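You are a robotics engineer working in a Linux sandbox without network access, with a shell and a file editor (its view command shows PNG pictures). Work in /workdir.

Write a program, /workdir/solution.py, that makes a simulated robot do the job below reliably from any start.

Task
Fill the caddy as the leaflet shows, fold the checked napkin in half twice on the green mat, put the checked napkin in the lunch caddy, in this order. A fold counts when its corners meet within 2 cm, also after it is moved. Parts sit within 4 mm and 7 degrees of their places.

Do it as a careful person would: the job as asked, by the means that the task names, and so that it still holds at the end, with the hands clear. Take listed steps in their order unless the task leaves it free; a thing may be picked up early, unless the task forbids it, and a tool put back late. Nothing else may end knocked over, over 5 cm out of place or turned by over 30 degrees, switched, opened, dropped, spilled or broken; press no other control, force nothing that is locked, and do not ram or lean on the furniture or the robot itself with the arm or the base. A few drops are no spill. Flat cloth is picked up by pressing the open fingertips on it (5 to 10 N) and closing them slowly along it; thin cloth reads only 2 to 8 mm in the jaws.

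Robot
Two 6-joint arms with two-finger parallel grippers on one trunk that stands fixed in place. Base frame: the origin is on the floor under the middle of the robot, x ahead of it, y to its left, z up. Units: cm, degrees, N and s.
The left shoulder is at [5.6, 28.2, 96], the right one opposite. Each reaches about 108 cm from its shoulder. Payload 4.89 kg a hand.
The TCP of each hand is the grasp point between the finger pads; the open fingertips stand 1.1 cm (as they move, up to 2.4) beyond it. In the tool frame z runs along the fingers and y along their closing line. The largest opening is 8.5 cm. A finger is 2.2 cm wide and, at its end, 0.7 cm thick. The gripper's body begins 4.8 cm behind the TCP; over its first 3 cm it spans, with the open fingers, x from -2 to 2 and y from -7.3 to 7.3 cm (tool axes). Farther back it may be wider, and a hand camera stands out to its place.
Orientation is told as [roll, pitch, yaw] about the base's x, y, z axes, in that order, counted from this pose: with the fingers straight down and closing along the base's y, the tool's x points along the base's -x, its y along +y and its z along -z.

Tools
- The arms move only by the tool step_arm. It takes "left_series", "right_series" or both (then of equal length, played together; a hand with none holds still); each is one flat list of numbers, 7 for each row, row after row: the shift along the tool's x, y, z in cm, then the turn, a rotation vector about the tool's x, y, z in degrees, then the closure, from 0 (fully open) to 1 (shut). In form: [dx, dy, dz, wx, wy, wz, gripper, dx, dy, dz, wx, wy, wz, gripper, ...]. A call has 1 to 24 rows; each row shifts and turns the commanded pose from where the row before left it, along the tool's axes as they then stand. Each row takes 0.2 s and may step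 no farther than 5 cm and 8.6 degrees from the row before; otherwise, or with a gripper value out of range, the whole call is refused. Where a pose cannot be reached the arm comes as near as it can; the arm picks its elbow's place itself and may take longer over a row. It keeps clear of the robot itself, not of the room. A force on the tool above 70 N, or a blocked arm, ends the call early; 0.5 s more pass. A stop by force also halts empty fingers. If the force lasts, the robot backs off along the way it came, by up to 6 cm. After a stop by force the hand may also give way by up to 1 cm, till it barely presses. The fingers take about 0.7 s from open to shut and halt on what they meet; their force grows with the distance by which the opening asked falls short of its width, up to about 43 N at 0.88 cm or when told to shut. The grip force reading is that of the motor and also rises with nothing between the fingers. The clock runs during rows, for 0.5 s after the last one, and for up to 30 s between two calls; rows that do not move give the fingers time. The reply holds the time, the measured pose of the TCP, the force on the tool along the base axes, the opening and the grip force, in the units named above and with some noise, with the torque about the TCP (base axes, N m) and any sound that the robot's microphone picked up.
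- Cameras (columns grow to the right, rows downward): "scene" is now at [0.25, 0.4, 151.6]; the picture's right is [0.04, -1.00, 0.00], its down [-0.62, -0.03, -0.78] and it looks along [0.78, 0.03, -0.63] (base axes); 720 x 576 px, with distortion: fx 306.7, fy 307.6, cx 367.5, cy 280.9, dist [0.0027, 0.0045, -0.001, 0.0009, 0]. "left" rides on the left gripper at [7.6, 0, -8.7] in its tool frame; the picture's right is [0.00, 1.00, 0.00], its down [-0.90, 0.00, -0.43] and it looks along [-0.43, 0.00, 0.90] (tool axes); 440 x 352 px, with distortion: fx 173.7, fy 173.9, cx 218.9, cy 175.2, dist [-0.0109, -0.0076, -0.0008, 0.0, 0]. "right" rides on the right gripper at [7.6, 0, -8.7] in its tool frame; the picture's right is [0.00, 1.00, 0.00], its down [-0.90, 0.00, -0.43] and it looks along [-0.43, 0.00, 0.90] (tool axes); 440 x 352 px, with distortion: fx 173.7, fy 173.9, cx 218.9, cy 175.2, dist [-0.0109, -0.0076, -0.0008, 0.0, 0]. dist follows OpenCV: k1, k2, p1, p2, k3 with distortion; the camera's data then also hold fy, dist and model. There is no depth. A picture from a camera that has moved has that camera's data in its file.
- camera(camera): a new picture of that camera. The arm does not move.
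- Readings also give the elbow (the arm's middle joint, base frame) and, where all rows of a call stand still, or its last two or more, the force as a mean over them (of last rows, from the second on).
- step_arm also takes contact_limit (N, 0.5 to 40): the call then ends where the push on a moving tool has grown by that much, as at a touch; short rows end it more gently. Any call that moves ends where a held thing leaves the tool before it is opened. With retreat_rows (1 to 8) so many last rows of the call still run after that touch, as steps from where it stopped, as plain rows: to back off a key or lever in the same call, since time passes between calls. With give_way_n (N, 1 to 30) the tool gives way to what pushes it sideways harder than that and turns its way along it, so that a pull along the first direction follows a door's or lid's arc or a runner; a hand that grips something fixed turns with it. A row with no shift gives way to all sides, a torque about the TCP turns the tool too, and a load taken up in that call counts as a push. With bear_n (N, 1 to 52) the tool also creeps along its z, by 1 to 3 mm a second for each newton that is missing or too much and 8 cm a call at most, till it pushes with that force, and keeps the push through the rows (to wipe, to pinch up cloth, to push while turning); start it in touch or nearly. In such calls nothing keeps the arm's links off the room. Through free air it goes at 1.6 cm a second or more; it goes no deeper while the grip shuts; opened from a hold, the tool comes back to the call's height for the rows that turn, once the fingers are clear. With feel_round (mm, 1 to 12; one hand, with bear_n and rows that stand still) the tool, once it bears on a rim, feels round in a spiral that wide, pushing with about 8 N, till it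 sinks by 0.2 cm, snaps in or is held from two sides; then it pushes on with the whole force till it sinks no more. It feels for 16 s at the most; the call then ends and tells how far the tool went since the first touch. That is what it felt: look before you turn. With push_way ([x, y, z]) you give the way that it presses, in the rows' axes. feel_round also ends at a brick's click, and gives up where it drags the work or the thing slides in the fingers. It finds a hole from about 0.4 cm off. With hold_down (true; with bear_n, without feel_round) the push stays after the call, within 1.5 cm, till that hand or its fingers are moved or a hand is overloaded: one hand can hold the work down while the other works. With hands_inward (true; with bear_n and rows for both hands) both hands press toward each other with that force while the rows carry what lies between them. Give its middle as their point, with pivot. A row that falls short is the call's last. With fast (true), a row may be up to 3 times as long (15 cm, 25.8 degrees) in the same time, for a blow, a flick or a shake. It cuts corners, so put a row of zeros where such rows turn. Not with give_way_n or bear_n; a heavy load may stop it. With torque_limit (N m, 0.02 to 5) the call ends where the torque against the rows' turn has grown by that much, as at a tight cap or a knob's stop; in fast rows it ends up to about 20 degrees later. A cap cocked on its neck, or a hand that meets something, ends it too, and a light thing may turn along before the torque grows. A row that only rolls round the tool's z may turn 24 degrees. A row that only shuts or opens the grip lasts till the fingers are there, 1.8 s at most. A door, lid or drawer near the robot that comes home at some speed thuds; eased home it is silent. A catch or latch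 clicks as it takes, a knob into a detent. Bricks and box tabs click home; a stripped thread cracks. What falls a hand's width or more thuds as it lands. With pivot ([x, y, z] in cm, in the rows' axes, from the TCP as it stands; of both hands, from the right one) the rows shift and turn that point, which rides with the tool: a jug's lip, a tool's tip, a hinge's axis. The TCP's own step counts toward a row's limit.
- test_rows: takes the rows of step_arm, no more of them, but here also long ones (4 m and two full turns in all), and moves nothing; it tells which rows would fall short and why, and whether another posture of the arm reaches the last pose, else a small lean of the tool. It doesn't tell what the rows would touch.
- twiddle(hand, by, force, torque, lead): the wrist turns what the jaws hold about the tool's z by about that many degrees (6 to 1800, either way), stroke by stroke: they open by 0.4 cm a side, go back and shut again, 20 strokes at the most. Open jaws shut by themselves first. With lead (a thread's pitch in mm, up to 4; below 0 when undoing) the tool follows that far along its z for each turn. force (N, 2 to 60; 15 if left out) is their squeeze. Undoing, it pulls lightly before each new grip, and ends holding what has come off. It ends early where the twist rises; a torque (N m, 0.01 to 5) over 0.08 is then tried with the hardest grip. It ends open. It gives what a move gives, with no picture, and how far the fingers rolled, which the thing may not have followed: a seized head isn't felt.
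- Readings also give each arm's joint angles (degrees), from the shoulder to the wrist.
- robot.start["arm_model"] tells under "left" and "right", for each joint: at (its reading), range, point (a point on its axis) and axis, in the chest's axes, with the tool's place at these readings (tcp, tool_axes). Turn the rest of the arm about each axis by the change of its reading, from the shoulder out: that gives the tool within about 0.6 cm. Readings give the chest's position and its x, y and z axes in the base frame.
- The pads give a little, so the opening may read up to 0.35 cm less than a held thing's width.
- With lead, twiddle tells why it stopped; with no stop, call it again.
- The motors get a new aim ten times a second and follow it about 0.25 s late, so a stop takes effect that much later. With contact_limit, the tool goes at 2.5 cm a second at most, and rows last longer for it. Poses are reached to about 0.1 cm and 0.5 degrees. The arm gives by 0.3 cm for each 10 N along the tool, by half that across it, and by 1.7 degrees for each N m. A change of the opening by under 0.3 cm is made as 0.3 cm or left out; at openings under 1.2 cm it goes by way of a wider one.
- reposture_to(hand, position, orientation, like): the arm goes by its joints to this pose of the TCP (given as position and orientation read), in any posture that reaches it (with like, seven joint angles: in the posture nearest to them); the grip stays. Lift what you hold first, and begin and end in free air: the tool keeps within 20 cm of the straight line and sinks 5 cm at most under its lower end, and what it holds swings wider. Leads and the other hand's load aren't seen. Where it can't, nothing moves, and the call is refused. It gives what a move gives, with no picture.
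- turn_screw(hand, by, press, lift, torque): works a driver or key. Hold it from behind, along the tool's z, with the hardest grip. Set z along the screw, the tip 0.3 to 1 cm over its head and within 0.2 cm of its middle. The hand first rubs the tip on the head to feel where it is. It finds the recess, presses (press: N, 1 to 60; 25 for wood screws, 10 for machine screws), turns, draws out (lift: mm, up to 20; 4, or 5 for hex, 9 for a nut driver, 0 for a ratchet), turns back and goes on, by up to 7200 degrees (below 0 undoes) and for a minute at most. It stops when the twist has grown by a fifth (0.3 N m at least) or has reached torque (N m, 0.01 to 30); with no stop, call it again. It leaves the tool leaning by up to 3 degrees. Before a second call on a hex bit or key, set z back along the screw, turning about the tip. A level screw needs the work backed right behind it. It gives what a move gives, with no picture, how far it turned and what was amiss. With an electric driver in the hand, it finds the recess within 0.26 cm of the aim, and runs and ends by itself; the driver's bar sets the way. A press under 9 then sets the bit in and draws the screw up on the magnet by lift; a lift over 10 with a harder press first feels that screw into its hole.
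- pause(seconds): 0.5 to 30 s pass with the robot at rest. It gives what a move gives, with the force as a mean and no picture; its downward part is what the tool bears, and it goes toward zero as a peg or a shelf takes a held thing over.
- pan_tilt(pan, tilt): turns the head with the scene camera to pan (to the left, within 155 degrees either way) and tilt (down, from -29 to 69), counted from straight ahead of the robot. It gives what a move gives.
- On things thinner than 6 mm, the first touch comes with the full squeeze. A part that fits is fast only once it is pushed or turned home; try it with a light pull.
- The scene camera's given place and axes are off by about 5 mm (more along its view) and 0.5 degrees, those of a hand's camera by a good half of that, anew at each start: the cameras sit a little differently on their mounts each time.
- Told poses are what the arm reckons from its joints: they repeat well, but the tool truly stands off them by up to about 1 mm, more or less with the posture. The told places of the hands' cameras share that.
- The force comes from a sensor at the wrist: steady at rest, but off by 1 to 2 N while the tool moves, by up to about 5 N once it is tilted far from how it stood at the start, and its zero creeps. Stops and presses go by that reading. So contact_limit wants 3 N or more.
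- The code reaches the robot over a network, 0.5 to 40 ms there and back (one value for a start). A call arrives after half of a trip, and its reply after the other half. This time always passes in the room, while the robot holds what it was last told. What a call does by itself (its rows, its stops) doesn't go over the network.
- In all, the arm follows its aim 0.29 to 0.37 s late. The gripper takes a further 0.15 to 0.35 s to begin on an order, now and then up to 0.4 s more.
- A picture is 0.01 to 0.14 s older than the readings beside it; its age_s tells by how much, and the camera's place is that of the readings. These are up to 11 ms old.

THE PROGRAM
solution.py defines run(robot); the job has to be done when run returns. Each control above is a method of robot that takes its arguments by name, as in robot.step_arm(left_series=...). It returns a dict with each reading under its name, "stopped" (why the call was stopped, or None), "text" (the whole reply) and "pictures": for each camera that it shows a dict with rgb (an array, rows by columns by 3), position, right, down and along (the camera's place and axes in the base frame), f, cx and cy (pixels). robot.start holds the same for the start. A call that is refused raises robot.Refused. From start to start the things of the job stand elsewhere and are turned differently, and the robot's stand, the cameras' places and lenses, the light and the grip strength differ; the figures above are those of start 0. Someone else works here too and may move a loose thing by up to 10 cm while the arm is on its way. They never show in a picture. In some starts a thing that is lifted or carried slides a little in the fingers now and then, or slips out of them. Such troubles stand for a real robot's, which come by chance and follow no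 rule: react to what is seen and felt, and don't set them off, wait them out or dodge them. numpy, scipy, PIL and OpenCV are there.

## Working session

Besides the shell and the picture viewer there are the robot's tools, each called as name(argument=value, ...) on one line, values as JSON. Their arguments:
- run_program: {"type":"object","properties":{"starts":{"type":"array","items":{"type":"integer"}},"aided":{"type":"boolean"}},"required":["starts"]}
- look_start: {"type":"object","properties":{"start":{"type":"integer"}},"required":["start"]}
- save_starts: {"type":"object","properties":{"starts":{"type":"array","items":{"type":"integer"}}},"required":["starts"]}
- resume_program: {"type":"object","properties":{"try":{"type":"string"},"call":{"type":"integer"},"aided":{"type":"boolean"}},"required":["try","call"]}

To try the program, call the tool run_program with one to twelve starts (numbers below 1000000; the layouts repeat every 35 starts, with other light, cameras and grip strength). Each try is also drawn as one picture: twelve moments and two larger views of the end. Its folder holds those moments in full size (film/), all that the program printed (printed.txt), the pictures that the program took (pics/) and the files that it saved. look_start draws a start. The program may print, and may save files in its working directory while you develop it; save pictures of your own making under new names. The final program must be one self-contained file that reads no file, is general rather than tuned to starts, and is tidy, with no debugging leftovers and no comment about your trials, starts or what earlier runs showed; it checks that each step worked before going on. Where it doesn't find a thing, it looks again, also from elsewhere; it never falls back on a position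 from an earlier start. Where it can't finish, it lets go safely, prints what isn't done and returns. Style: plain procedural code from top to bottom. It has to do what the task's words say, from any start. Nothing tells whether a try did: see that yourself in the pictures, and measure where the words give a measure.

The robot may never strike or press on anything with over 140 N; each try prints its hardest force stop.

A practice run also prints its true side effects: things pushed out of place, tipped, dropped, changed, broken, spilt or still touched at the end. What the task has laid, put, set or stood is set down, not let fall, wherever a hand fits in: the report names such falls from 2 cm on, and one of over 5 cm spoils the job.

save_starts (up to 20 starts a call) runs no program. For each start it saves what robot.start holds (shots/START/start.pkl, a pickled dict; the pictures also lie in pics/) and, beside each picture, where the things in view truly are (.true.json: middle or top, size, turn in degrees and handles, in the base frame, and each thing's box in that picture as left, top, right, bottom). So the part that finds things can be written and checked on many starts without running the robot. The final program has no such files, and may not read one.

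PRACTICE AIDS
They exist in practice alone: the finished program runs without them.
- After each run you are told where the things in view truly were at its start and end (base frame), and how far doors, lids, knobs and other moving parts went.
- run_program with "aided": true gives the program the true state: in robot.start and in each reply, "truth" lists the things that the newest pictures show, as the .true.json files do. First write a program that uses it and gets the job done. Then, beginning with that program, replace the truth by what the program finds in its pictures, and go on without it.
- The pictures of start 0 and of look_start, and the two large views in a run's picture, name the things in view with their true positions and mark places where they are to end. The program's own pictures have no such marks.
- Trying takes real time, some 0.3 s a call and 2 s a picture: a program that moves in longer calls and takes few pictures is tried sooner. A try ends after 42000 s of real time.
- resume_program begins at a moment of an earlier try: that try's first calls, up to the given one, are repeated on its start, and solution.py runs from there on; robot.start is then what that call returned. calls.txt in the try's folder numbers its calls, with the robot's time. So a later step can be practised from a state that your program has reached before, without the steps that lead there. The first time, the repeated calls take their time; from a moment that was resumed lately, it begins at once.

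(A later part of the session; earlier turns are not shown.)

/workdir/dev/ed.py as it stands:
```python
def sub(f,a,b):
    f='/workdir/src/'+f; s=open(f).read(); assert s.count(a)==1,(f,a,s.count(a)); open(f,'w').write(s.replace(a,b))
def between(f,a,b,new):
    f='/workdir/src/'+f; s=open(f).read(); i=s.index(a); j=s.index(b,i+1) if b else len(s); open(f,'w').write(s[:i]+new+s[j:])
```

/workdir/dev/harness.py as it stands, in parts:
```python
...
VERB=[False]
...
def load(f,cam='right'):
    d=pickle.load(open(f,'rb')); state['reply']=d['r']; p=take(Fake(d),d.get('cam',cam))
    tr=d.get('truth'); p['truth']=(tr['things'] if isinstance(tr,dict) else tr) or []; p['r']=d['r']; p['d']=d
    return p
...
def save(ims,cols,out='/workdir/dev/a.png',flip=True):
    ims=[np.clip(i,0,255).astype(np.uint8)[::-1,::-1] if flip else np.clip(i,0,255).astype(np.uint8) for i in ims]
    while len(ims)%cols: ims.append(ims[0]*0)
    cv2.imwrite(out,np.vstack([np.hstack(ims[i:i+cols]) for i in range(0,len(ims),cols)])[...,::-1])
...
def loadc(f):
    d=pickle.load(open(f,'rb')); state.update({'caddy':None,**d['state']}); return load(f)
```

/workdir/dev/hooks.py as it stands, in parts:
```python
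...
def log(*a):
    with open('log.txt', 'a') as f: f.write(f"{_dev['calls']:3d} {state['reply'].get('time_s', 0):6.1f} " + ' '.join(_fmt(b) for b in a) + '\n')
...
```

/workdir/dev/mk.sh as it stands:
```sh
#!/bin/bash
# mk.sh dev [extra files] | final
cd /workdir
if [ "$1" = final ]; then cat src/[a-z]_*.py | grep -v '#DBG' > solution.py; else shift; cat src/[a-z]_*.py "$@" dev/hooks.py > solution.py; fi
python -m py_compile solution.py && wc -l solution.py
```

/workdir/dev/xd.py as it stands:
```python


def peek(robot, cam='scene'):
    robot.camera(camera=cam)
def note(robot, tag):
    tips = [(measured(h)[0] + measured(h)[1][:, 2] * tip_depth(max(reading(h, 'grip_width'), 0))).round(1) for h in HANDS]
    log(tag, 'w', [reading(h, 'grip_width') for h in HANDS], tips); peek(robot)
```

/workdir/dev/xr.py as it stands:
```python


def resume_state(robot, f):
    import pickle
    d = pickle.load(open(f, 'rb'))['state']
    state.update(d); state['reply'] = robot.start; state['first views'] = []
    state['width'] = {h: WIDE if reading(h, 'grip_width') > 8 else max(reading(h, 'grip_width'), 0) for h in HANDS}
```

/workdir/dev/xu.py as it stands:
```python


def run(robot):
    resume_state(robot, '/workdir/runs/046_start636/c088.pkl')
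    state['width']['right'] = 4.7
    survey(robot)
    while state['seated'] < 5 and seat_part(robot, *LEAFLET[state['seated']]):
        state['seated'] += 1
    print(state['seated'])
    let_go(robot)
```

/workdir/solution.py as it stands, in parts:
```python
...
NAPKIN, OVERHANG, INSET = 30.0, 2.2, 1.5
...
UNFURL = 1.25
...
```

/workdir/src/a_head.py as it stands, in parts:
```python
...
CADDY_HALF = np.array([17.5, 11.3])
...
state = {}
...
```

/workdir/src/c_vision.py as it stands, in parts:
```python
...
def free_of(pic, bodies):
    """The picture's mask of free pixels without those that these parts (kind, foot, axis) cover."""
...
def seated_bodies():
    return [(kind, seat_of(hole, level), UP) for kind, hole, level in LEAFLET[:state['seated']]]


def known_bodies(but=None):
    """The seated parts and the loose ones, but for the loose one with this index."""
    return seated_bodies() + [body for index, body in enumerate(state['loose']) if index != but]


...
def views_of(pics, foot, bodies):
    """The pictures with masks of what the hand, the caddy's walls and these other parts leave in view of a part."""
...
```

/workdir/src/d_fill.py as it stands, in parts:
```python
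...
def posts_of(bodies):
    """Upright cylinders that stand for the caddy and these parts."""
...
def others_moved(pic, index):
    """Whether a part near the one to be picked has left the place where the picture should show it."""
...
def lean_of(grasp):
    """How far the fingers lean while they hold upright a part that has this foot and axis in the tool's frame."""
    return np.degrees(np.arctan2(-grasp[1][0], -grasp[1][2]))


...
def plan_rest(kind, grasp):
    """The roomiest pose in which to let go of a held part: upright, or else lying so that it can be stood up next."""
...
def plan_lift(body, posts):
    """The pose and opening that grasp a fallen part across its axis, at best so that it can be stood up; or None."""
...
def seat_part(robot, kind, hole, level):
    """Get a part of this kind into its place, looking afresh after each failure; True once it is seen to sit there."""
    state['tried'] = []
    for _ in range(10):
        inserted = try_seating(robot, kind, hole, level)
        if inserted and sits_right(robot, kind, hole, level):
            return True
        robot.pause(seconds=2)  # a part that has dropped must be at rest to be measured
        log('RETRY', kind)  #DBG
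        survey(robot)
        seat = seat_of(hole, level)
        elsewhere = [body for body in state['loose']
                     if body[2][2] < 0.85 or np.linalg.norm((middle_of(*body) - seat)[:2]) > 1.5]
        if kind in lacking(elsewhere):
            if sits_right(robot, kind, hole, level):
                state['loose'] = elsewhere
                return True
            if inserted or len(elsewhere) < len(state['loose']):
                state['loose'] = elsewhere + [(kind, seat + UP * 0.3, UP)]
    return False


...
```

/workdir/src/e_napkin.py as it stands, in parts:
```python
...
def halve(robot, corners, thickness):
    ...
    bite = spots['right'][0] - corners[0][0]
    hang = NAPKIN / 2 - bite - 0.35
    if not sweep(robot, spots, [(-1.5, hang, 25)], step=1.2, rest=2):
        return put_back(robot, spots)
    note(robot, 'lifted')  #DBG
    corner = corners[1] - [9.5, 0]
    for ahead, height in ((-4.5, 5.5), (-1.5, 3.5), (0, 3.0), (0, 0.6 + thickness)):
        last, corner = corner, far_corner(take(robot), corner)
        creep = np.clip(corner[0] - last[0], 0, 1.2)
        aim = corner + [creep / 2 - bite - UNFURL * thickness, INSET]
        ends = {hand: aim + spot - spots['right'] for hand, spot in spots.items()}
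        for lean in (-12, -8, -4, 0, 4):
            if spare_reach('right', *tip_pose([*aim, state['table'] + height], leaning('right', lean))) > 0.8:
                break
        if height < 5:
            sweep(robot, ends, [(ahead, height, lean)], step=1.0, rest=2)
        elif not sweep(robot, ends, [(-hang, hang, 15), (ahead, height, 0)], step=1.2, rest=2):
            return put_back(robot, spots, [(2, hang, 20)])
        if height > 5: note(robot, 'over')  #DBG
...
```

```bash
cd /workdir; grep -vE "both|true|cand|suspect|track|rim" runs/047_start636/log.txt | cut -c1-260 | head -60
```

```text
 14  181.2 CLOSE cup [ 75.18 -29.04  73.93] -> [ 75.19 -29.32  76.18] [-0.   -0.01 -1.  ] 0.55
 21  194.9 CLOSE salt [66.41  7.42 73.93] -> [65.97  7.23 77.28] [0. 0. 1.] 0.70
 21  194.9 LOOSE ((oil [ 81.61 -23.85] 1.00) (matches [ 71.29 -33.08] 1.00) (cup [78.11  8.84] 1.00) (dill [79.47 16.23] 1.00) (pepper [84.41  7.69] 1.00) (cup [ 75.19 -29.29] -1.00) (salt [65.97  7.23] 1.00))
 21  194.9 PLAN cup ([78.11  8.84 73.93] (20 35 10))
 24  203.4 there cup [ 0.01 -0.03  0.  ] 0.78 0.99
 26  208.6 in view 1.00
 26  208.6 there cup [0.01 0.01 0.  ] 0.73 0.99
 27  211.2 grip 5.40 20.70
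 27  211.2 carry cup height 8.20 bend [74.42 -0.08 22.53]
 30  216.8 held cup [-0.03  0.01  0.15 -1.16  0.01] 0.87 steady 0.83
 32  222.0 lowered cup short 0.00 (-1.10 -1.30 1.90) 5.36
 38  229.4 sits cup [0.   0.03 0.  ] 0.92 (0.94 1.00)
 38  229.4 PLAN cup None
 40  239.8 there matches [-0.1  -0.03  0.  ] 0.89 0.99
 40  239.8 there cup [0.24 0.03 0.  ] 0.34 -0.20
 40  239.8 OTHER MOVED cup [ 75.19 -29.29  78.68]
 41  239.8 RETRY cup
 54  262.4 CLOSE cup [ 75.08 -28.97  73.93] -> [ 75.21 -29.29  76.16] [-0.    0.01 -1.  ] 0.57
 61  275.9 CLOSE salt [66.15  7.47 73.93] -> [65.97  7.24 77.28] [0. 0. 1.] 0.65
 61  275.9 LOOSE ((oil [ 81.58 -23.83] 1.00) (matches [ 71.27 -33.06] 1.00) (dill [79.41 16.23] 1.00) (pepper [84.45  7.72] 1.00) (cup [ 75.21 -29.31] -1.00) (salt [65.97  7.24] 1.00))
 61  275.9 PLAN cup None
 63  292.1 there matches [-0.08 -0.05  0.  ] 0.82 1.00
 63  292.1 there cup [ 0.09 -0.01  0.  ] 0.34 -0.20
 63  292.1 OTHER MOVED cup [ 75.21 -29.31  78.66]
 64  292.1 RETRY cup
 76  313.7 CLOSE cup [ 75.14 -29.    73.93] -> [ 75.21 -29.3   76.19] [ 0.    0.01 -1.  ] 0.53
 83  327.0 CLOSE salt [66.7   8.13 73.93] -> [65.96  7.25 77.28] [0. 0. 1.] 0.63
 83  327.0 LOOSE ((oil [ 81.6  -23.84] 1.00) (matches [ 71.29 -33.07] 1.00) (dill [79.42 16.23] 1.00) (pepper [84.48  7.72] 1.00) (cup [ 75.2  -29.33] -1.00) (salt [65.96  7.25] 1.00))
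 83  327.0 PLAN cup None
 85  342.3 there matches [-0.08 -0.03  0.  ] 0.89 0.98
 85  342.3 there cup [ 0.11 -0.    0.  ] 0.35 -0.20
 85  342.3 OTHER MOVED cup [ 75.2  -29.33  78.69]
 86  342.3 RETRY cup
 98  363.9 CLOSE cup [ 74.87 -29.25  73.93] -> [ 75.19 -29.29  76.16] [ 0.01 -0.   -1.  ] 0.54
106  378.5 CLOSE salt [66.9   8.   73.93] -> [65.95  7.23 77.28] [0. 0. 1.] 0.67
106  378.5 LOOSE ((oil [ 81.6  -23.83] 1.00) (matches [ 71.3  -33.06] 1.00) (dill [79.44 16.23] 1.00) (pepper [84.49  7.73] 1.00) (cup [ 75.17 -29.29] -1.00) (salt [65.95  7.23] 1.00))
106  378.5 PLAN cup None
108  394.0 there matches [-0.1  -0.04  0.  ] 0.83 0.96
108  394.0 there cup [-0.    0.14  0.  ] 0.31 -0.20
108  394.0 OTHER MOVED cup [ 75.17 -29.29  78.66]
109  394.0 RETRY cup
122  416.4 CLOSE cup [ 75.12 -28.99  73.93] -> [ 75.19 -29.33  76.15] [-0.04 -0.02 -1.  ] 0.53
130  430.7 CLOSE salt [66.72  7.7  73.93] -> [65.97  7.24 77.28] [0. 0. 1.] 0.65
130  430.7 LOOSE ((oil [ 81.59 -23.84] 1.00) (matches [ 71.29 -33.1 ] 1.00) (dill [79.44 16.22] 1.00) (pepper [84.5   7.73] 1.00) (cup [ 75.29 -29.28] -1.00) (salt [65.97  7.24] 1.00))
130  430.7 PLAN cup None
133  445.5 there matches [-0.11  0.01  0.  ] 0.82 1.00
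133  445.5 there cup [-0.39  0.48  0.  ] 0.23 -0.22
133  445.5 OTHER MOVED cup [ 75.29 -29.28  78.65]
134  445.5 RETRY cup
147  467.8 CLOSE cup [ 75.15 -29.01  73.93] -> [ 75.19 -29.33  76.16] [ 0.01 -0.   -1.  ] 0.54
154  480.8 CLOSE salt [66.64  7.73 73.93] -> [65.95  7.23 77.28] [0. 0. 1.] 0.60
154  480.8 LOOSE ((oil [ 81.59 -23.84] 1.00) (dill [79.45 16.24] 1.00) (matches [ 71.29 -33.07] 1.00) (pepper [84.51  7.74] 1.00) (cup [ 75.17 -29.32] -1.00) (salt [65.95  7.23] 1.00))
154  480.8 PLAN cup None
157  497.0 there matches [-0.13 -0.06  0.  ] 0.86 1.00
157  497.0 there cup [-0.29  0.43  0.  ] 0.24 -0.20
157  497.0 OTHER MOVED cup [ 75.17 -29.32  78.66]
158  497.0 RETRY cup
170  518.7 CLOSE cup [ 74.84 -29.19  73.93] -> [ 75.21 -29.3   76.17] [ 0.01  0.01 -1.  ] 0.57
178  532.9 CLOSE salt [66.69  8.13 73.93] -> [65.97  7.25 77.28] [0. 0. 1.] 0.65
178  532.9 LOOSE ((oil [ 81.6  -23.84] 1.00) (matches [ 71.29 -33.07] 1.00) (dill [79.45 16.23] 1.00) (pepper [84.47  7.71] 1.00) (cup [ 75.19 -29.31] -1.00) (salt [65.97  7.25] 1.00))
```

```bash
cd /workdir && python - <<'E'
exec(open('/workdir/dev/ed.py').read())
between('c_vision.py','def views_of','        eye, place','''def views_of(pics, foot, bodies):
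    """The pictures with masks of what the hand, the caddy's walls and these other parts leave in view of a part."""
    (length, width), views = CADDY_HALF, []
    for pic in pics:
        below = pic['position'][:2]
        free = free_of(pic, [body for body in bodies if 1.0 < np.linalg.norm(body[1][:2] - foot[:2]) and
                             np.linalg.norm(body[1][:2] - below) < np.linalg.norm(foot[:2] - below)])
''')
E
cat > dev/t63.py <<'E'
exec(open('/workdir/dev/harness.py').read())
p=loadc('/workdir/runs/047_start636/c040.pkl')
print(state['loose'])
k=[i for i,b in enumerate(state['loose']) if b[2][2]<0][0]
body=state['loose'][k]
VERB[0]=True
print(others_moved(p,[i for i,b in enumerate(state['loose']) if b[0]=='matches'][0]))
for name,bodies in (('all',known_bodies(but=k)),('no matches',[b for b in known_bodies(but=k) if b[0]!='matches']),('none',seated_bodies())):
    t=time.time(); plan=plan_lift(body,posts_of(bodies)); print(name,time.time()-t,plan and (plan[0],plan[1][:,2],plan[2]))
    if plan:
        position,axes,w=plan; grasp=(axes.T @ (body[1] - position), axes.T @ body[2]); print('lean',lean_of(grasp))
        print(plan_rest('cup',grasp))
E
python dev/t63.py
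```

```text
[('oil', array([ 81.61, -23.85,  73.93]), array([0., 0., 1.])), ('matches', array([ 71.29, -33.08,  73.93]), array([0., 0., 1.])), ('dill', array([79.47, 16.23, 73.93]), array([0., 0., 1.])), ('pepper', array([84.41,  7.69, 73.93]), array([0., 0., 1.])), ('cup', array([ 75.19, -29.29,  78.68]), array([-0.  , -0.01, -1.  ])), ('salt', array([65.97,  7.23, 73.93]), array([0., 0., 1.]))]
False
all 5.794028997421265 None
no matches 6.0553648471832275 (array([ 75.04, -29.73,  76.4 ]), array([ 0.22,  0.6 , -0.77]), 7.16)
lean 139.36137283673372
rest cup ways [False] lean 139.36137283673372 27 (np.float64(2.4172958285667763), (array([73.42, -3.89, 77.65]), -90.0))
(array([73.42, -3.89, 77.65]), array([[-0.  ,  1.  ,  0.  ],
       [ 0.65,  0.  , -0.76],
       [-0.76,  0.  , -0.65]]))
none 6.06353759765625 (array([ 75.04, -29.73,  76.4 ]), array([ 0.22,  0.6 , -0.77]), 7.16)
lean 139.36137283673372
rest cup ways [False] lean 139.36137283673372 27 (np.float64(2.4172958285667763), (array([73.42, -3.89, 77.65]), -90.0))
(array([73.42, -3.89, 77.65]), array([[-0.  ,  1.  ,  0.  ],
       [ 0.65,  0.  , -0.76],
       [-0.76,  0.  , -0.65]]))
```

```bash
cd /workdir && dev/mk.sh dev dev/xd.py dev/xr.py dev/xu.py
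```

```text
1750 solution.py
```

resume_program(try="046_start636", call=85, aided=true)

```text
start 636: the program ran to its end; ended at 574 s after 192 calls; force stops 0; side effects: none; picture: runs/048_start636/film.png
truly, at the start (base frame, cm): salt shaker middle [66.1, 7.3, 77.3], turned -73.0 degrees; pepper shaker middle [84.7, 7.7, 77.3], turned -87.0 degrees; dill shaker middle [79.6, 16.3, 77.3], turned -85.0 degrees; match safe middle [71.3, -33.1, 77.8], turned -74.0 degrees; oil bottle middle [81.7, -23.8, 78.8], turned -76.0 degrees; enamel cup middle [71.9, 17.3, 76.5], turned -85.0 degrees; enamel cup middle [78.2, 8.8, 76.5], turned -99.0 degrees; enamel cup middle [69.0, -26.0, 76.5], turned -104.0 degrees; enamel cup middle [83.2, -34.3, 76.5], turned -63.0 degrees; checked napkin middle [92.0, 33.9, 74.0], its own corners [[77.0, 48.8, 74.2], [77.0, 19.0, 74.0], [107.0, 18.9, 74.0], [107.0, 49.0, 74.0]], 100% lying open; green mat top [102.5, 3.5, 74.0], turned -90.0 degrees; lunch caddy top [74.2, -8.0, 74.6], turned -90.0 degrees; lunch caddy middle [80.5, -8.0, 76.0], turned -90.0 degrees
truly, at the end (base frame, cm): salt shaker middle [66.1, 7.3, 77.3], turned -73.0 degrees; pepper shaker middle [84.7, 7.7, 77.3], turned -87.0 degrees; dill shaker middle [79.6, 16.3, 77.3], turned -85.0 degrees; match safe middle [70.5, -12.1, 78.4], turned -98.0 degrees; oil bottle middle [94.5, -15.4, 79.4], turned -111.0 degrees; enamel cup middle [94.5, -0.6, 77.1], turned -85.0 degrees; enamel cup middle [94.5, -0.6, 81.2], turned -124.0 degrees; enamel cup middle [94.6, -8.0, 81.2], turned -2.0 degrees; enamel cup middle [94.6, -8.0, 77.1], turned -46.0 degrees; checked napkin middle [92.0, 33.9, 74.0], its own corners [[77.0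, 48.8, 74.2], [77.0, 19.0, 74.0], [107.0, 18.9, 74.0], [107.0, 49.0, 74.0]], 100% lying open; green mat top [102.5, 3.5, 74.0], turned -90.0 degrees; lunch caddy top [74.2, -8.0, 74.6], turned -90.0 degrees; lunch caddy middle [80.5, -8.0, 76.0], turned -90.0 degrees; loon t-shirt middle [116.3, -23.1, 76.6], its own corners (two of the hem, then the upper outer ends) [[118.6, -28.6, 74.6], [113.9, -26.0, 74.2], [119.6, -22.1, 74.1], [101.7, -23.2, 74.7]], the middle of its top edge [112.5, -19.1, 74.2], 20% lying open; lunch caddy leaflet middle [126.2, 11.3, 87.3], turned -95.0 degrees
5
```

```bash
cd /workdir; grep -vE "both|cand|suspect|track|rim|LOOSE|CLOSE salt|true" runs/048_start636/log.txt | cut -c1-220 | sed -n 10,70p
```

```text
 37  227.8 sits cup [0.02 0.02 0.  ] 0.88 (0.88 1.00)
 37  227.8 PLAN cup None
 39  237.2 there matches [-0.09 -0.05  0.  ] 0.86 0.99
 41  242.4 in view 1.00
 41  242.4 there matches [-0.01  0.02  0.  ] 0.86 1.00
 42  244.7 grip 3.24 21.30
 42  244.7 rest matches ways (True) lean 20.20 946 (6.28 ([ 70.4  -12.17  81.13] 20.00))
 45  255.8 set down w (8.52 3.24) ([ 58.   50.  102.9] [ 71.1 -11.9  79.1])
 49  259.0 RETRY cup
 61  279.9 CLOSE cup [ 75.12 -28.98  73.93] -> [ 75.2  -29.31  76.15] [-0.01  0.01 -1.  ] 0.60
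 68  294.1 PLAN cup None
 68  294.1 LIFT cup [ 75.04 -29.75  76.4 ] heading -110.00 z [ 0.22  0.6  -0.77] y [ 0.94 -0.34 -0.  ] 7.16
 70  317.4 at it w (8.52 7.24) ([ 58.   50.  102.9] [ 75.4 -28.8  75.2])
 73  319.4 rest cup ways (False) lean 140.04 36 (2.96 ([ 67.45 -30.33  77.02] 90.00))
 77  335.2 set down w (8.52 5.40) ([ 58.   50.  102.9] [ 67.5 -28.7  75.8])
 81  338.8 RETRY cup
 94  362.6 CLOSE cup [ 67.   -30.12  73.93] -> [ 67.13 -30.3   76.44] [-0.01  1.    0.03] 0.69
100  374.6 PLAN cup None
100  374.6 LIFT cup [ 67.13 -30.    76.45] heading 90.00 z [-0.   -0.71 -0.71] y [-1.  0.  0.] 7.16
102  391.3 at it w (8.52 7.20) ([ 58.   50.  102.9] [ 67.2 -31.2  75.3])
105  393.3 rest cup ways (False) lean 42.83 231 (3.04 ([ 67.62 -30.15  76.6 ] -10.00))
109  407.7 set down w (8.52 5.32) ([ 58.   50.  102.9] [ 66.2 -29.9  75.1])
113  411.3 RETRY cup
126  433.9 CLOSE cup [ 67.46 -30.49  73.93] -> [ 67.29 -30.12  76.54] [ 0.98 -0.18  0.02] 0.58
133  447.4 PLAN cup None
133  447.4 LIFT cup [ 67.59 -30.18  76.55] heading -10.00 z [-0.7   0.12 -0.71] y [0.17 0.98 0.  ] 7.16
136  465.1 at it w (8.52 7.20) ([ 58.   50.  102.9] [ 66.5 -30.   75.4])
139  467.1 rest cup ways (True False) lean 43.83 475 (6.08 ([ 67.44 -30.09  76.74] 30.00))
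143  481.4 set down w (8.52 5.32) ([ 58.   50.  102.9] [ 68.7 -29.3  75.3])
147  485.0 RETRY cup
159  505.7 PLAN cup ([ 67.26 -30.14  73.93] (20 45 45))
162  516.8 there cup [-0.01 -0.03  0.  ] 0.62 0.99
164  522.1 in view 1.00
164  522.1 there cup [-0.04  0.02  0.  ] 0.69 1.00
165  524.2 grip 5.40 21.60
165  524.2 carry cup height 8.20 bend [ 67.47 -24.08  45.03]
168  530.4 held cup [ 0.    0.08  0.   -0.22 -0.02] 0.80 steady 0.76
170  536.1 lowered cup short -0.01 (-0.70 0.30 2.70) 5.40
176  544.6 sits cup [0.04 0.01 0.  ] 0.87 (0.99 1.00)
176  544.6 PLAN oil ([ 81.6  -23.84  73.93] (20 70 35))
178  547.2 there oil [ 0.   -0.12  0.  ] 0.95 0.94
180  552.5 in view 0.97
180  552.5 there oil [-0.02  0.    0.  ] 0.65 1.00
181  554.1 grip 3.88 12.10
181  554.1 carry oil height 6.60 bend [ 87.98 -19.7   52.48]
184  558.5 held oil [-0.09  0.07 -0.12  0.56  0.15] 0.83 steady 0.79
186  565.7 lowered oil short -0.09 (-0.70 -0.70 2.00) 3.88
192  573.5 sits oil [-0.04  0.02  0.  ] 0.72 (1.00 1.00)
192  573.5 END real 537.39
```

```bash
cd /workdir && tail -22 runs/046_start636/log.txt | cut -c1-200; cat > dev/t60.py <<'E'
exec(open('/workdir/dev/harness.py').read())
import os
R='/workdir/runs/046_start636/'
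fs=sorted(glob.glob(R+'c*.pkl'))[-6:]
ims=[]
for f in fs:
    d=pickle.load(open(f,'rb')); im=d['pic']['rgb']
    im=im[::-1,::-1] if d['cam']!='scene' else im[150:502,140:580]
    ims.append(im)
save(ims,3,flip=False)
E
python dev/t60.py; grep "true napkin" runs/046_start634/log.txt | cut -c1-200 | sed -n 1,60p | awk 'NR>8' | head -32; grep -E "far corner|lean|FOLDED" runs/046_start634/log.txt
```

```text
442  791.5    true napkin ((56.50 25.40 73.60) (56.80 25.20 74.00) (56.70 25.60 74.00) (56.50 25.70 73.60)) top 76.20 open 0.24 pairs 0.30 0.41 all 0.71
442  791.5 lies there [0.9  0.92 0.95 0.91] [60 60 60 54]
445  795.5    true cup (94.60 -8.00 82.10) rel [ 36.56 -19.76   7.25] tilt 180 yaw 65.00
445  795.5    true napkin ((56.50 25.40 73.60) (56.80 25.20 74.00) (56.70 25.60 74.00) (56.50 25.70 73.60)) top 76.20 open 0.24 pairs 0.30 0.41 all 0.71
446  799.1 taken w (0.32 0.36) ([57.9 24.5 74.2] [57.7 12.1 74.2])
447  799.1    true napkin ((56.40 25.30 75.30) (56.70 25.10 75.10) (56.60 25.60 75.10) (56.50 25.60 75.20)) top 75.90 open 0.25 pairs 0.33 0.51 all 0.55
449  804.5 lifted w (0.20 0.20) ([60.4 24.5 92.7] [60.2 12.1 92.7])
450  804.5    true napkin ((59.80 25.20 94.50) (60.00 25.10 94.00) (59.90 25.50 94.10) (59.80 25.50 94.30)) top 94.60 open 0.07 pairs 0.36 0.42 all 0.55
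451  804.5    true cup (94.60 -8.00 82.10) rel [ 35.2  -19.74 -12.85] tilt 180 yaw 65.00
451  804.5    true napkin ((59.80 25.20 94.50) (60.00 25.10 94.00) (59.90 25.50 94.10) (59.80 25.50 94.30)) top 94.60 open 0.07 pairs 0.36 0.42 all 0.55
451  804.5 track [80.41 -7.99 -0.06] 0.91
452  809.3 over w (0.20 0.20) ([82.4 -1.7 92.8] [ 82.2 -14.3  92.7])
453  809.3    true napkin ((81.70 -1.00 94.60) (81.90 -1.10 94.10) (81.90 -0.70 94.30) (81.70 -0.70 94.50)) top 94.70 open 0.06 pairs 0.32 0.45 all 0.60
454  814.5 down w (0.20 0.20) ([69.6 -1.8 75.9] [ 69.6 -14.3  75.8])
455  814.5    true napkin ((68.70 -1.00 77.60) (69.00 -1.10 77.20) (68.90 -0.70 77.30) (68.80 -0.70 77.50)) top 77.70 open 0.22 pairs 0.33 0.42 all 0.54
457  818.9 STOWED w (1.52 1.52) ([67.1 -1.8 83.9] [ 67.1 -14.3  83.8])
458  818.9    true napkin ((67.00 -1.20 76.20) (67.80 -1.30 76.00) (67.60 -0.80 76.10) (67.20 -0.90 76.20)) top 76.70 open 0.25 pairs 0.36 0.55 all 0.83
463  827.4    true cup (94.60 -8.00 82.10) rel [ 17.89  -1.14 -12.74] tilt 180 yaw 65.00
463  827.4    true napkin ((67.00 -1.20 76.20) (67.80 -1.30 76.00) (67.60 -0.80 76.10) (67.20 -0.90 76.20)) top 76.70 open 0.25 pairs 0.36 0.55 all 0.83
463  827.4 track [80.38 -8.03  0.11] 0.93
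463  827.4 in tray 204.10
463  827.4 END real 1272.74
197  365.9    true napkin ((60.60 33.60 89.10) (60.70 4.00 88.80) (81.90 3.70 74.00) (81.70 33.70 74.00)) top 89.10 open 0.72 pairs 25.95 25.86 all 39.70
199  370.2    true napkin ((75.00 33.30 81.60) (75.00 3.80 81.40) (82.00 3.70 74.00) (81.50 33.70 74.00)) top 81.60 open 0.53 pairs 10.01 10.19 all 31.48
200  370.2    true napkin ((75.00 33.30 81.60) (75.00 3.80 81.40) (82.00 3.70 74.00) (81.50 33.70 74.00)) top 81.60 open 0.53 pairs 10.01 10.19 all 31.48
202  372.5    true napkin ((78.60 33.40 79.70) (78.50 3.80 79.40) (82.30 3.70 74.00) (81.90 33.70 74.00)) top 79.70 open 0.53 pairs 6.59 6.60 all 30.57
204  374.3    true napkin ((80.80 33.20 79.20) (80.60 3.80 78.90) (84.10 3.50 74.00) (83.80 33.50 74.00)) top 79.20 open 0.53 pairs 6.01 6.03 all 30.33
206  376.1    true napkin ((82.80 33.00 77.30) (82.80 3.50 76.90) (86.00 3.20 74.00) (85.60 33.20 74.00)) top 77.30 open 0.52 pairs 4.33 4.33 all 30.15
208  377.7    true napkin ((83.70 32.70 77.30) (83.40 3.90 77.30) (86.00 3.30 74.00) (85.60 33.30 74.00)) top 77.30 open 0.52 pairs 3.85 4.24 all 30.00
210  380.2    true napkin ((85.30 33.10 74.20) (84.90 3.50 74.10) (86.00 3.30 74.00) (85.60 33.30 74.00)) top 74.80 open 0.52 pairs 0.41 1.12 all 30.00
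215  387.3    true napkin ((85.30 33.10 74.20) (84.90 3.50 74.10) (86.00 3.30 74.00) (85.60 33.30 74.00)) top 74.80 open 0.52 pairs 0.41 1.12 all 30.00
218  393.2    true napkin ((85.30 33.10 74.20) (84.90 3.50 74.10) (86.00 3.30 74.00) (85.60 33.30 74.00)) top 74.80 open 0.52 pairs 0.41 1.12 all 30.00
230  415.3    true napkin ((91.10 6.40 74.20) (61.70 6.50 74.20) (61.50 5.40 73.80) (91.30 6.10 74.00)) top 74.90 open 0.52 pairs 0.41 1.19 all 29.81
233  421.4    true napkin ((91.10 6.40 74.20) (61.70 6.50 74.20) (61.50 5.40 73.80) (91.30 6.10 74.00)) top 74.90 open 0.52 pairs 0.41 1.19 all 29.81
236  425.6    true napkin ((91.10 6.40 74.20) (61.70 6.50 74.20) (61.50 5.40 73.80) (91.30 6.10 74.00)) top 74.90 open 0.52 pairs 0.41 1.19 all 29.81
238  429.1    true napkin ((90.30 6.00 74.20) (61.60 6.70 75.40) (61.50 5.60 75.40) (90.40 5.70 74.00)) top 75.80 open 0.49 pairs 0.37 1.10 all 28.93
241  433.7    true napkin ((81.00 6.10 74.20) (60.80 6.60 88.80) (60.70 5.50 89.00) (81.00 5.70 74.00)) top 89.20 open 0.36 pairs 0.45 1.12 all 25.24
242  433.7    true napkin ((81.00 6.10 74.20) (60.80 6.60 88.80) (60.70 5.50 89.00) (81.00 5.70 74.00)) top 89.20 open 0.36 pairs 0.45 1.12 all 25.24
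244  438.0    true napkin ((81.00 6.10 74.30) (74.00 6.80 81.10) (74.00 5.70 81.30) (81.00 5.70 74.00)) top 81.30 open 0.28 pairs 0.50 1.12 all 10.11
245  438.0    true napkin ((81.00 6.10 74.30) (74.00 6.80 81.10) (74.00 5.70 81.30) (81.00 5.70 74.00)) top 81.30 open 0.28 pairs 0.50 1.12 all 10.11
247  440.0    true napkin ((81.00 6.10 74.30) (77.30 7.00 79.10) (77.30 5.90 79.40) (81.00 5.70 74.00)) top 79.40 open 0.27 pairs 0.50 1.14 all 6.55
249  441.7    true napkin ((82.10 5.50 74.30) (79.10 6.90 78.70) (79.10 5.80 78.90) (82.00 5.10 74.00)) top 78.90 open 0.26 pairs 0.51 1.12 all 5.81
251  443.5    true napkin ((83.30 5.00 74.50) (80.60 6.40 77.10) (80.60 5.30 77.30) (83.10 4.60 74.00)) top 77.30 open 0.27 pairs 0.67 1.12 all 4.37
253  445.0    true napkin ((83.20 5.00 74.40) (81.20 6.60 77.00) (81.10 5.50 77.20) (83.10 4.60 74.00)) top 77.80 open 0.27 pairs 0.57 1.12 all 4.08
255  447.6    true napkin ((83.20 5.00 74.40) (82.50 6.30 75.40) (82.50 5.30 75.40) (83.10 4.60 74.00)) top 76.80 open 0.27 pairs 0.57 1.00 all 2.28
260  455.2    true napkin ((83.20 5.00 74.40) (82.50 6.30 75.40) (82.50 5.30 75.40) (83.10 4.60 74.00)) top 76.80 open 0.27 pairs 0.57 1.00 all 2.28
263  463.4    true napkin ((83.20 5.00 74.40) (82.50 6.30 75.40) (82.50 5.30 75.40) (83.10 4.60 74.00)) top 76.80 open 0.27 pairs 0.57 1.00 all 2.28
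275  487.5    true napkin ((61.30 20.90 73.90) (61.90 19.60 74.20) (62.10 20.80 74.70) (61.50 21.40 73.70)) top 76.20 open 0.27 pairs 0.57 1.32 all 1.91
278  493.6    true napkin ((61.30 20.90 73.90) (61.90 19.60 74.20) (62.10 20.80 74.70) (61.50 21.40 73.70)) top 76.20 open 0.27 pairs 0.57 1.32 all 1.91
281  497.8    true napkin ((61.30 20.90 73.90) (61.90 19.60 74.20) (62.10 20.80 74.70) (61.50 21.40 73.60)) top 76.20 open 0.27 pairs 0.62 1.32 all 1.94
283  501.3    true napkin ((61.30 20.80 75.90) (61.90 19.80 75.50) (62.00 21.00 75.40) (61.60 21.20 75.70)) top 76.10 open 0.25 pairs 0.54 1.21 all 1.45
286  506.7    true napkin ((64.80 20.70 94.90) (65.10 19.70 94.30) (65.10 20.90 94.20) (64.90 21.20 94.70)) top 94.90 open 0.07 pairs 0.55 1.20 all 1.57
287  506.7    true napkin ((64.80 20.70 94.90) (65.10 19.70 94.30) (65.10 20.90 94.20) (64.90 21.20 94.70)) top 94.90 open 0.07 pairs 0.55 1.20 all 1.57
289  511.6    true napkin ((86.50 -6.00 95.00) (86.70 -7.00 94.40) (86.70 -5.80 94.30) (86.50 -5.60 94.80)) top 95.10 open 0.07 pairs 0.45 1.20 all 1.47
197  365.9 far corner 81.66 3.80 47 34
200  370.2 far corner 81.71 3.80 51 38
202  372.5 far corner 82.21 3.65 46 38
204  374.3 far corner 84.06 3.50 40 36
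205  376.1 lean -8 bite 1.65
209  380.2 FOLDED w (1.75 1.75) ([85.  32.  82.1] [85.   5.  82.2])
242  433.7 far corner 80.98 5.66 46 33
245  438.0 far corner 80.88 5.81 49 36
247  440.0 far corner 81.08 5.66 44 38
249  441.7 far corner 82.18 5.21 36 32
250  443.5 lean -8 bite 1.42
254  447.6 FOLDED w (1.75 1.75) ([82.4 18.9 82.1] [82.8  6.8 82.1])
```

View /workdir/dev/a.png

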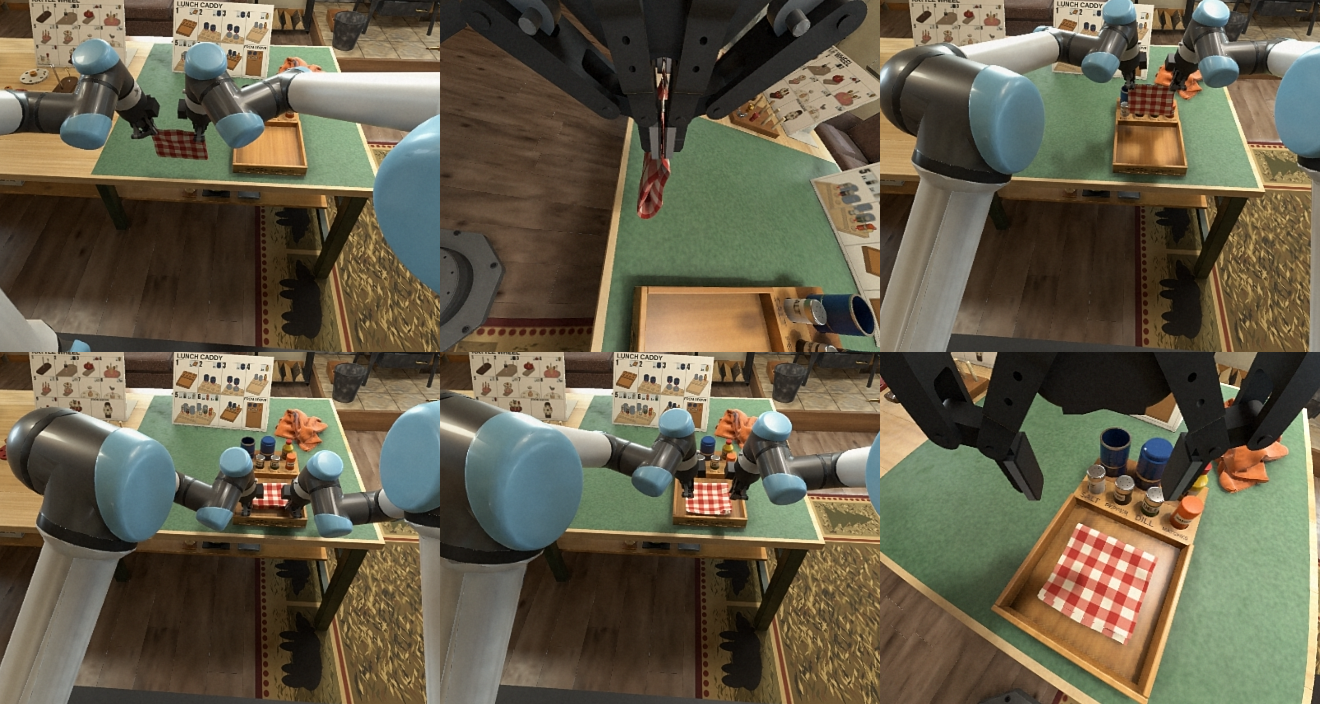

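```bash
cd /workdir && cat > dev/t64.py <<'E'
import glob,re,numpy as np,sys
np.set_printoptions(precision=2,suppress=True,linewidth=200,sign=' ',floatmode='fixed')
def cs(l): return np.array([float(x) for x in re.findall(r'-?\d+\.\d+',l.split('top')[0].split('napkin')[1])]).reshape(4,3)
rows={0:[],1:[]}
for run in sorted(glob.glob('runs/04[56]_*')):
    L=open(run+'/log.txt').read().split('\n'); k=0; fc=[]
    for i,l in enumerate(L):
        if 'far corner' in l: fc.append([float(x) for x in l.split()[4:6]])
        if ' FOLDED' in l:
            c=cs([m for m in L[i:] if 'true napkin' in m][0])
            err=((c[0]-c[3])+(c[1]-c[2]))/2 if k==0 else ((c[1]-c[0])+(c[2]-c[3]))/2
            fc=np.array(fc); new=run[5:8]=='046'
            if not new: err[1]+=0.2*(k+1)
            rows[k].append([*(fc[-1]-fc[-2]),*(fc[-2]-fc[-3]),*err,new]); k+=1; fc=[]
for k in rows:
    r=np.array(rows[k]); print(r[np.argsort(r[:,0])])
    for a,b,n in ((0,4,'x'),(1,5,'y'),(0,5,'y~x')): print(n,np.polyfit(r[:,a],r[:,b],1),np.corrcoef(r[:,a],r[:,b])[0,1])
E
python dev/t64.py
```

```text
[[ 0.35 -0.45  0.20  0.00 -0.60 -0.10  0.35  0.00]
 [ 0.65 -0.15  0.20 -0.15 -0.30  0.15  0.30  0.00]
 [ 0.95 -0.30  0.05  0.00 -0.25  0.25  0.35  0.00]
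 [ 1.10 -0.30  0.20 -0.15 -0.30  0.10  0.25  0.00]
 [ 1.10 -0.30  0.20 -0.15 -0.45  0.10  0.10  0.00]
 [ 1.25 -0.30  0.20 -0.15 -0.45 -0.05  0.15  0.00]
 [ 1.25 -0.15  0.20  0.00 -0.55  0.15  0.10  0.00]
 [ 1.25 -0.30  0.35 -0.15 -0.65  0.05  0.10  0.00]
 [ 1.25 -0.45  0.35 -0.15 -0.25  0.05  0.10  0.00]
 [ 1.25 -0.15  0.05 -0.15 -0.45 -0.05  0.70  1.00]
 [ 1.40 -0.15  0.20 -0.15 -0.35 -0.15  0.15  1.00]
 [ 1.40 -0.15  0.20  0.00 -0.25 -0.05  0.10  0.00]
 [ 1.55 -0.45  0.35 -0.30 -0.25  0.15  0.45  0.00]
 [ 1.70 -0.30  0.35 -0.30 -0.25 -0.10  0.20  1.00]
 [ 1.70 -0.30  0.35 -0.30 -0.40  0.15  0.10  0.00]
 [ 1.70 -0.30  0.35 -0.30 -0.35  0.05  0.45  1.00]
 [ 1.70 -0.15  0.35 -0.15 -0.65 -0.00  0.45  1.00]
 [ 1.70 -0.15  0.50 -0.15 -0.35 -0.10  0.10  1.00]
 [ 1.85 -0.15  0.35 -0.15 -0.20  0.00  0.25  1.00]
 [ 1.85 -0.15  0.50 -0.15 -0.70  0.00  0.15  1.00]
 [ 1.85 -0.15  0.50 -0.15 -0.40  0.10  0.45  1.00]
 [ 2.15 -0.15  0.65 -0.15 -0.30 -0.10  0.15  1.00]
 [ 2.15 -0.30  0.35  0.00 -0.95 -0.05  0.10  1.00]
 [ 2.60 -0.15  0.35 -0.15 -0.80 -0.10  0.35  1.00]]
x [-0.12 -0.26] -0.2925096269826845
y [-0.24 -0.04] -0.23900389243023956
y~x [-0.07  0.13] -0.3339574915693902
[[-0.17 -0.15  0.05  0.00  0.05  0.10  0.10  1.00]
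 [-0.03  0.15  0.20  0.00  0.85  0.00  0.00  0.00]
 [ 0.05 -0.15 -0.25  0.00  0.15 -0.15  0.05  0.00]
 [ 0.05  0.00  0.05 -0.15  0.25  0.00  0.10  0.00]
 [ 0.05  0.00  0.05  0.00  0.50  0.20  0.10  1.00]
 [ 0.05 -0.15  0.20 -0.15  0.30  0.00  0.40  0.00]
 [ 0.05  0.00 -0.10  0.00  0.70  0.05  0.05  1.00]
 [ 0.12  0.00  0.05  0.00  0.40  0.00  0.10  0.00]
 [ 0.20  0.15  0.05 -0.15  0.20 -0.05  0.05  0.00]
 [ 0.20  0.00 -0.10  0.00  0.30  0.05  0.05  1.00]
 [ 0.35  0.00 -0.10  0.00  0.45  0.00  0.10  1.00]
 [ 0.50  0.00  0.20 -0.15  0.35 -0.15  1.05  1.00]
 [ 0.50  0.00  0.20 -0.15  0.35  0.45  0.10  1.00]
 [ 0.80 -0.45  0.05  0.00 -0.35  0.60  0.05  0.00]
 [ 0.80 -0.30  0.05  0.00 -0.55  0.30  0.25  1.00]
 [ 1.10 -0.45  0.20 -0.15 -0.65  1.00  1.20  1.00]
 [ 1.25  0.00  0.05 -0.15 -0.55  0.40  0.10  0.00]
 [ 1.25 -0.15  0.05  0.00  0.25 -0.10  0.05  0.00]
 [ 1.25 -0.15  0.35 -0.15  0.05 -0.05  0.10  1.00]
 [ 1.40  0.00  0.20  0.00  0.65 -0.10  0.05  0.00]
 [ 1.70 -0.30  0.20 -0.30 -0.15  0.40  0.20  1.00]
 [ 1.70  0.15  0.35 -0.15 -0.35 -0.85 -0.05  0.00]
 [ 1.85  0.00  0.20 -0.15  0.10  0.05  0.35  0.00]
 [ 2.15 -0.15 -0.10 -0.15 -0.45  0.40  0.35  1.00]]
x [-0.33  0.36] -0.5583058185834956
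y [-1.41 -0.01] -0.679773996690988
y~x [ 0.04  0.08] 0.08864767600834399
```

```bash
cd /workdir && python - <<'E'
exec(open('/workdir/dev/ed.py').read())
sub('e_napkin.py','''        creep = np.clip(corner[0] - last[0], 0, 1.2)
        aim = corner + [creep / 2 - bite - UNFURL * thickness, INSET]
''','''        creep = np.clip(corner - last, [0, -0.6], [1.4, 0.6])
        aim = corner + creep / 2 + [-bite - UNFURL * thickness, INSET]
''')
sub('d_fill.py','''    for _ in range(10):
        inserted''','''    for _ in range(12):
        inserted''')
E
dev/mk.sh final; awk 'length>120' solution.py; grep -nE "log\(|peek|note\(|DBG|report_loose|open\(|print" solution.py; python - <<'E'
import ast,re,collections
src=open('/workdir/solution.py').read(); t=ast.parse(src)
names=collections.Counter(n.id for n in ast.walk(t) if isinstance(n,ast.Name) and isinstance(n.ctx,ast.Load))
defs=[n.name for n in t.body if isinstance(n,(ast.FunctionDef,ast.ClassDef))]+[x.id for n in t.body if isinstance(n,ast.Assign) for tg in n.targets for x in ast.walk(tg) if isinstance(x,ast.Name)]
print('unused',[d for d in defs if not names[d]])
for f in ast.walk(t):
    if isinstance(f,ast.FunctionDef):
        st={n.id for n in ast.walk(f) if isinstance(n,ast.Name) and isinstance(n.ctx,ast.Store)}|{a.arg for a in f.args.args}
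        ld={n.id for n in ast.walk(f) if isinstance(n,ast.Name) and isinstance(n.ctx,ast.Load)}
        if st-ld-{'_'}: print(f.name,st-ld-{'_'})
import builtins
allst={n.id for n in ast.walk(t) if isinstance(n,ast.Name) and isinstance(n.ctx,ast.Store)}|{a.arg for f in ast.walk(t) if isinstance(f,(ast.FunctionDef,ast.Lambda)) for a in f.args.args+([f.args.kwarg] if f.args.kwarg else [])}|{f.name for f in ast.walk(t) if isinstance(f,(ast.FunctionDef,ast.ClassDef))}
print('undefined',[n for n in names if n not in allst and not hasattr(builtins,n)])
E
```

```text
1636 solution.py
302:    logs = np.log((pixels + 6) / (ground + 6))
580:            red = np.log(np.median(pick(pic['rgb'][..., 0], pixels), axis=1) + 6)
736:            bends = gaussian_filter1d(np.log(np.maximum(profiles, 0) + 6), 2, axis=1, order=2)[:, 5:-5]
1634:        print(f'Stopped: {trouble}')
1636:    print(f'Not done: {", ".join(undone)}.' if undone else 'Done.')
unused ['run']
undefined ['functools', 'np', 'itertools', 'cv2', 'least_squares', 'gaussian_filter1d', 'Rotation', 'trouble']
```

```bash
cd /workdir && cp solution.py dev/final_049.py && cat > dev/judge.py <<'E'
"""judge.py runs/NNN_*: judge tries from the true end state, if the folder holds it."""
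import sys,os
for d in sys.argv[1:2]: print(os.listdir(d))
E
```

```text
(no output)
```

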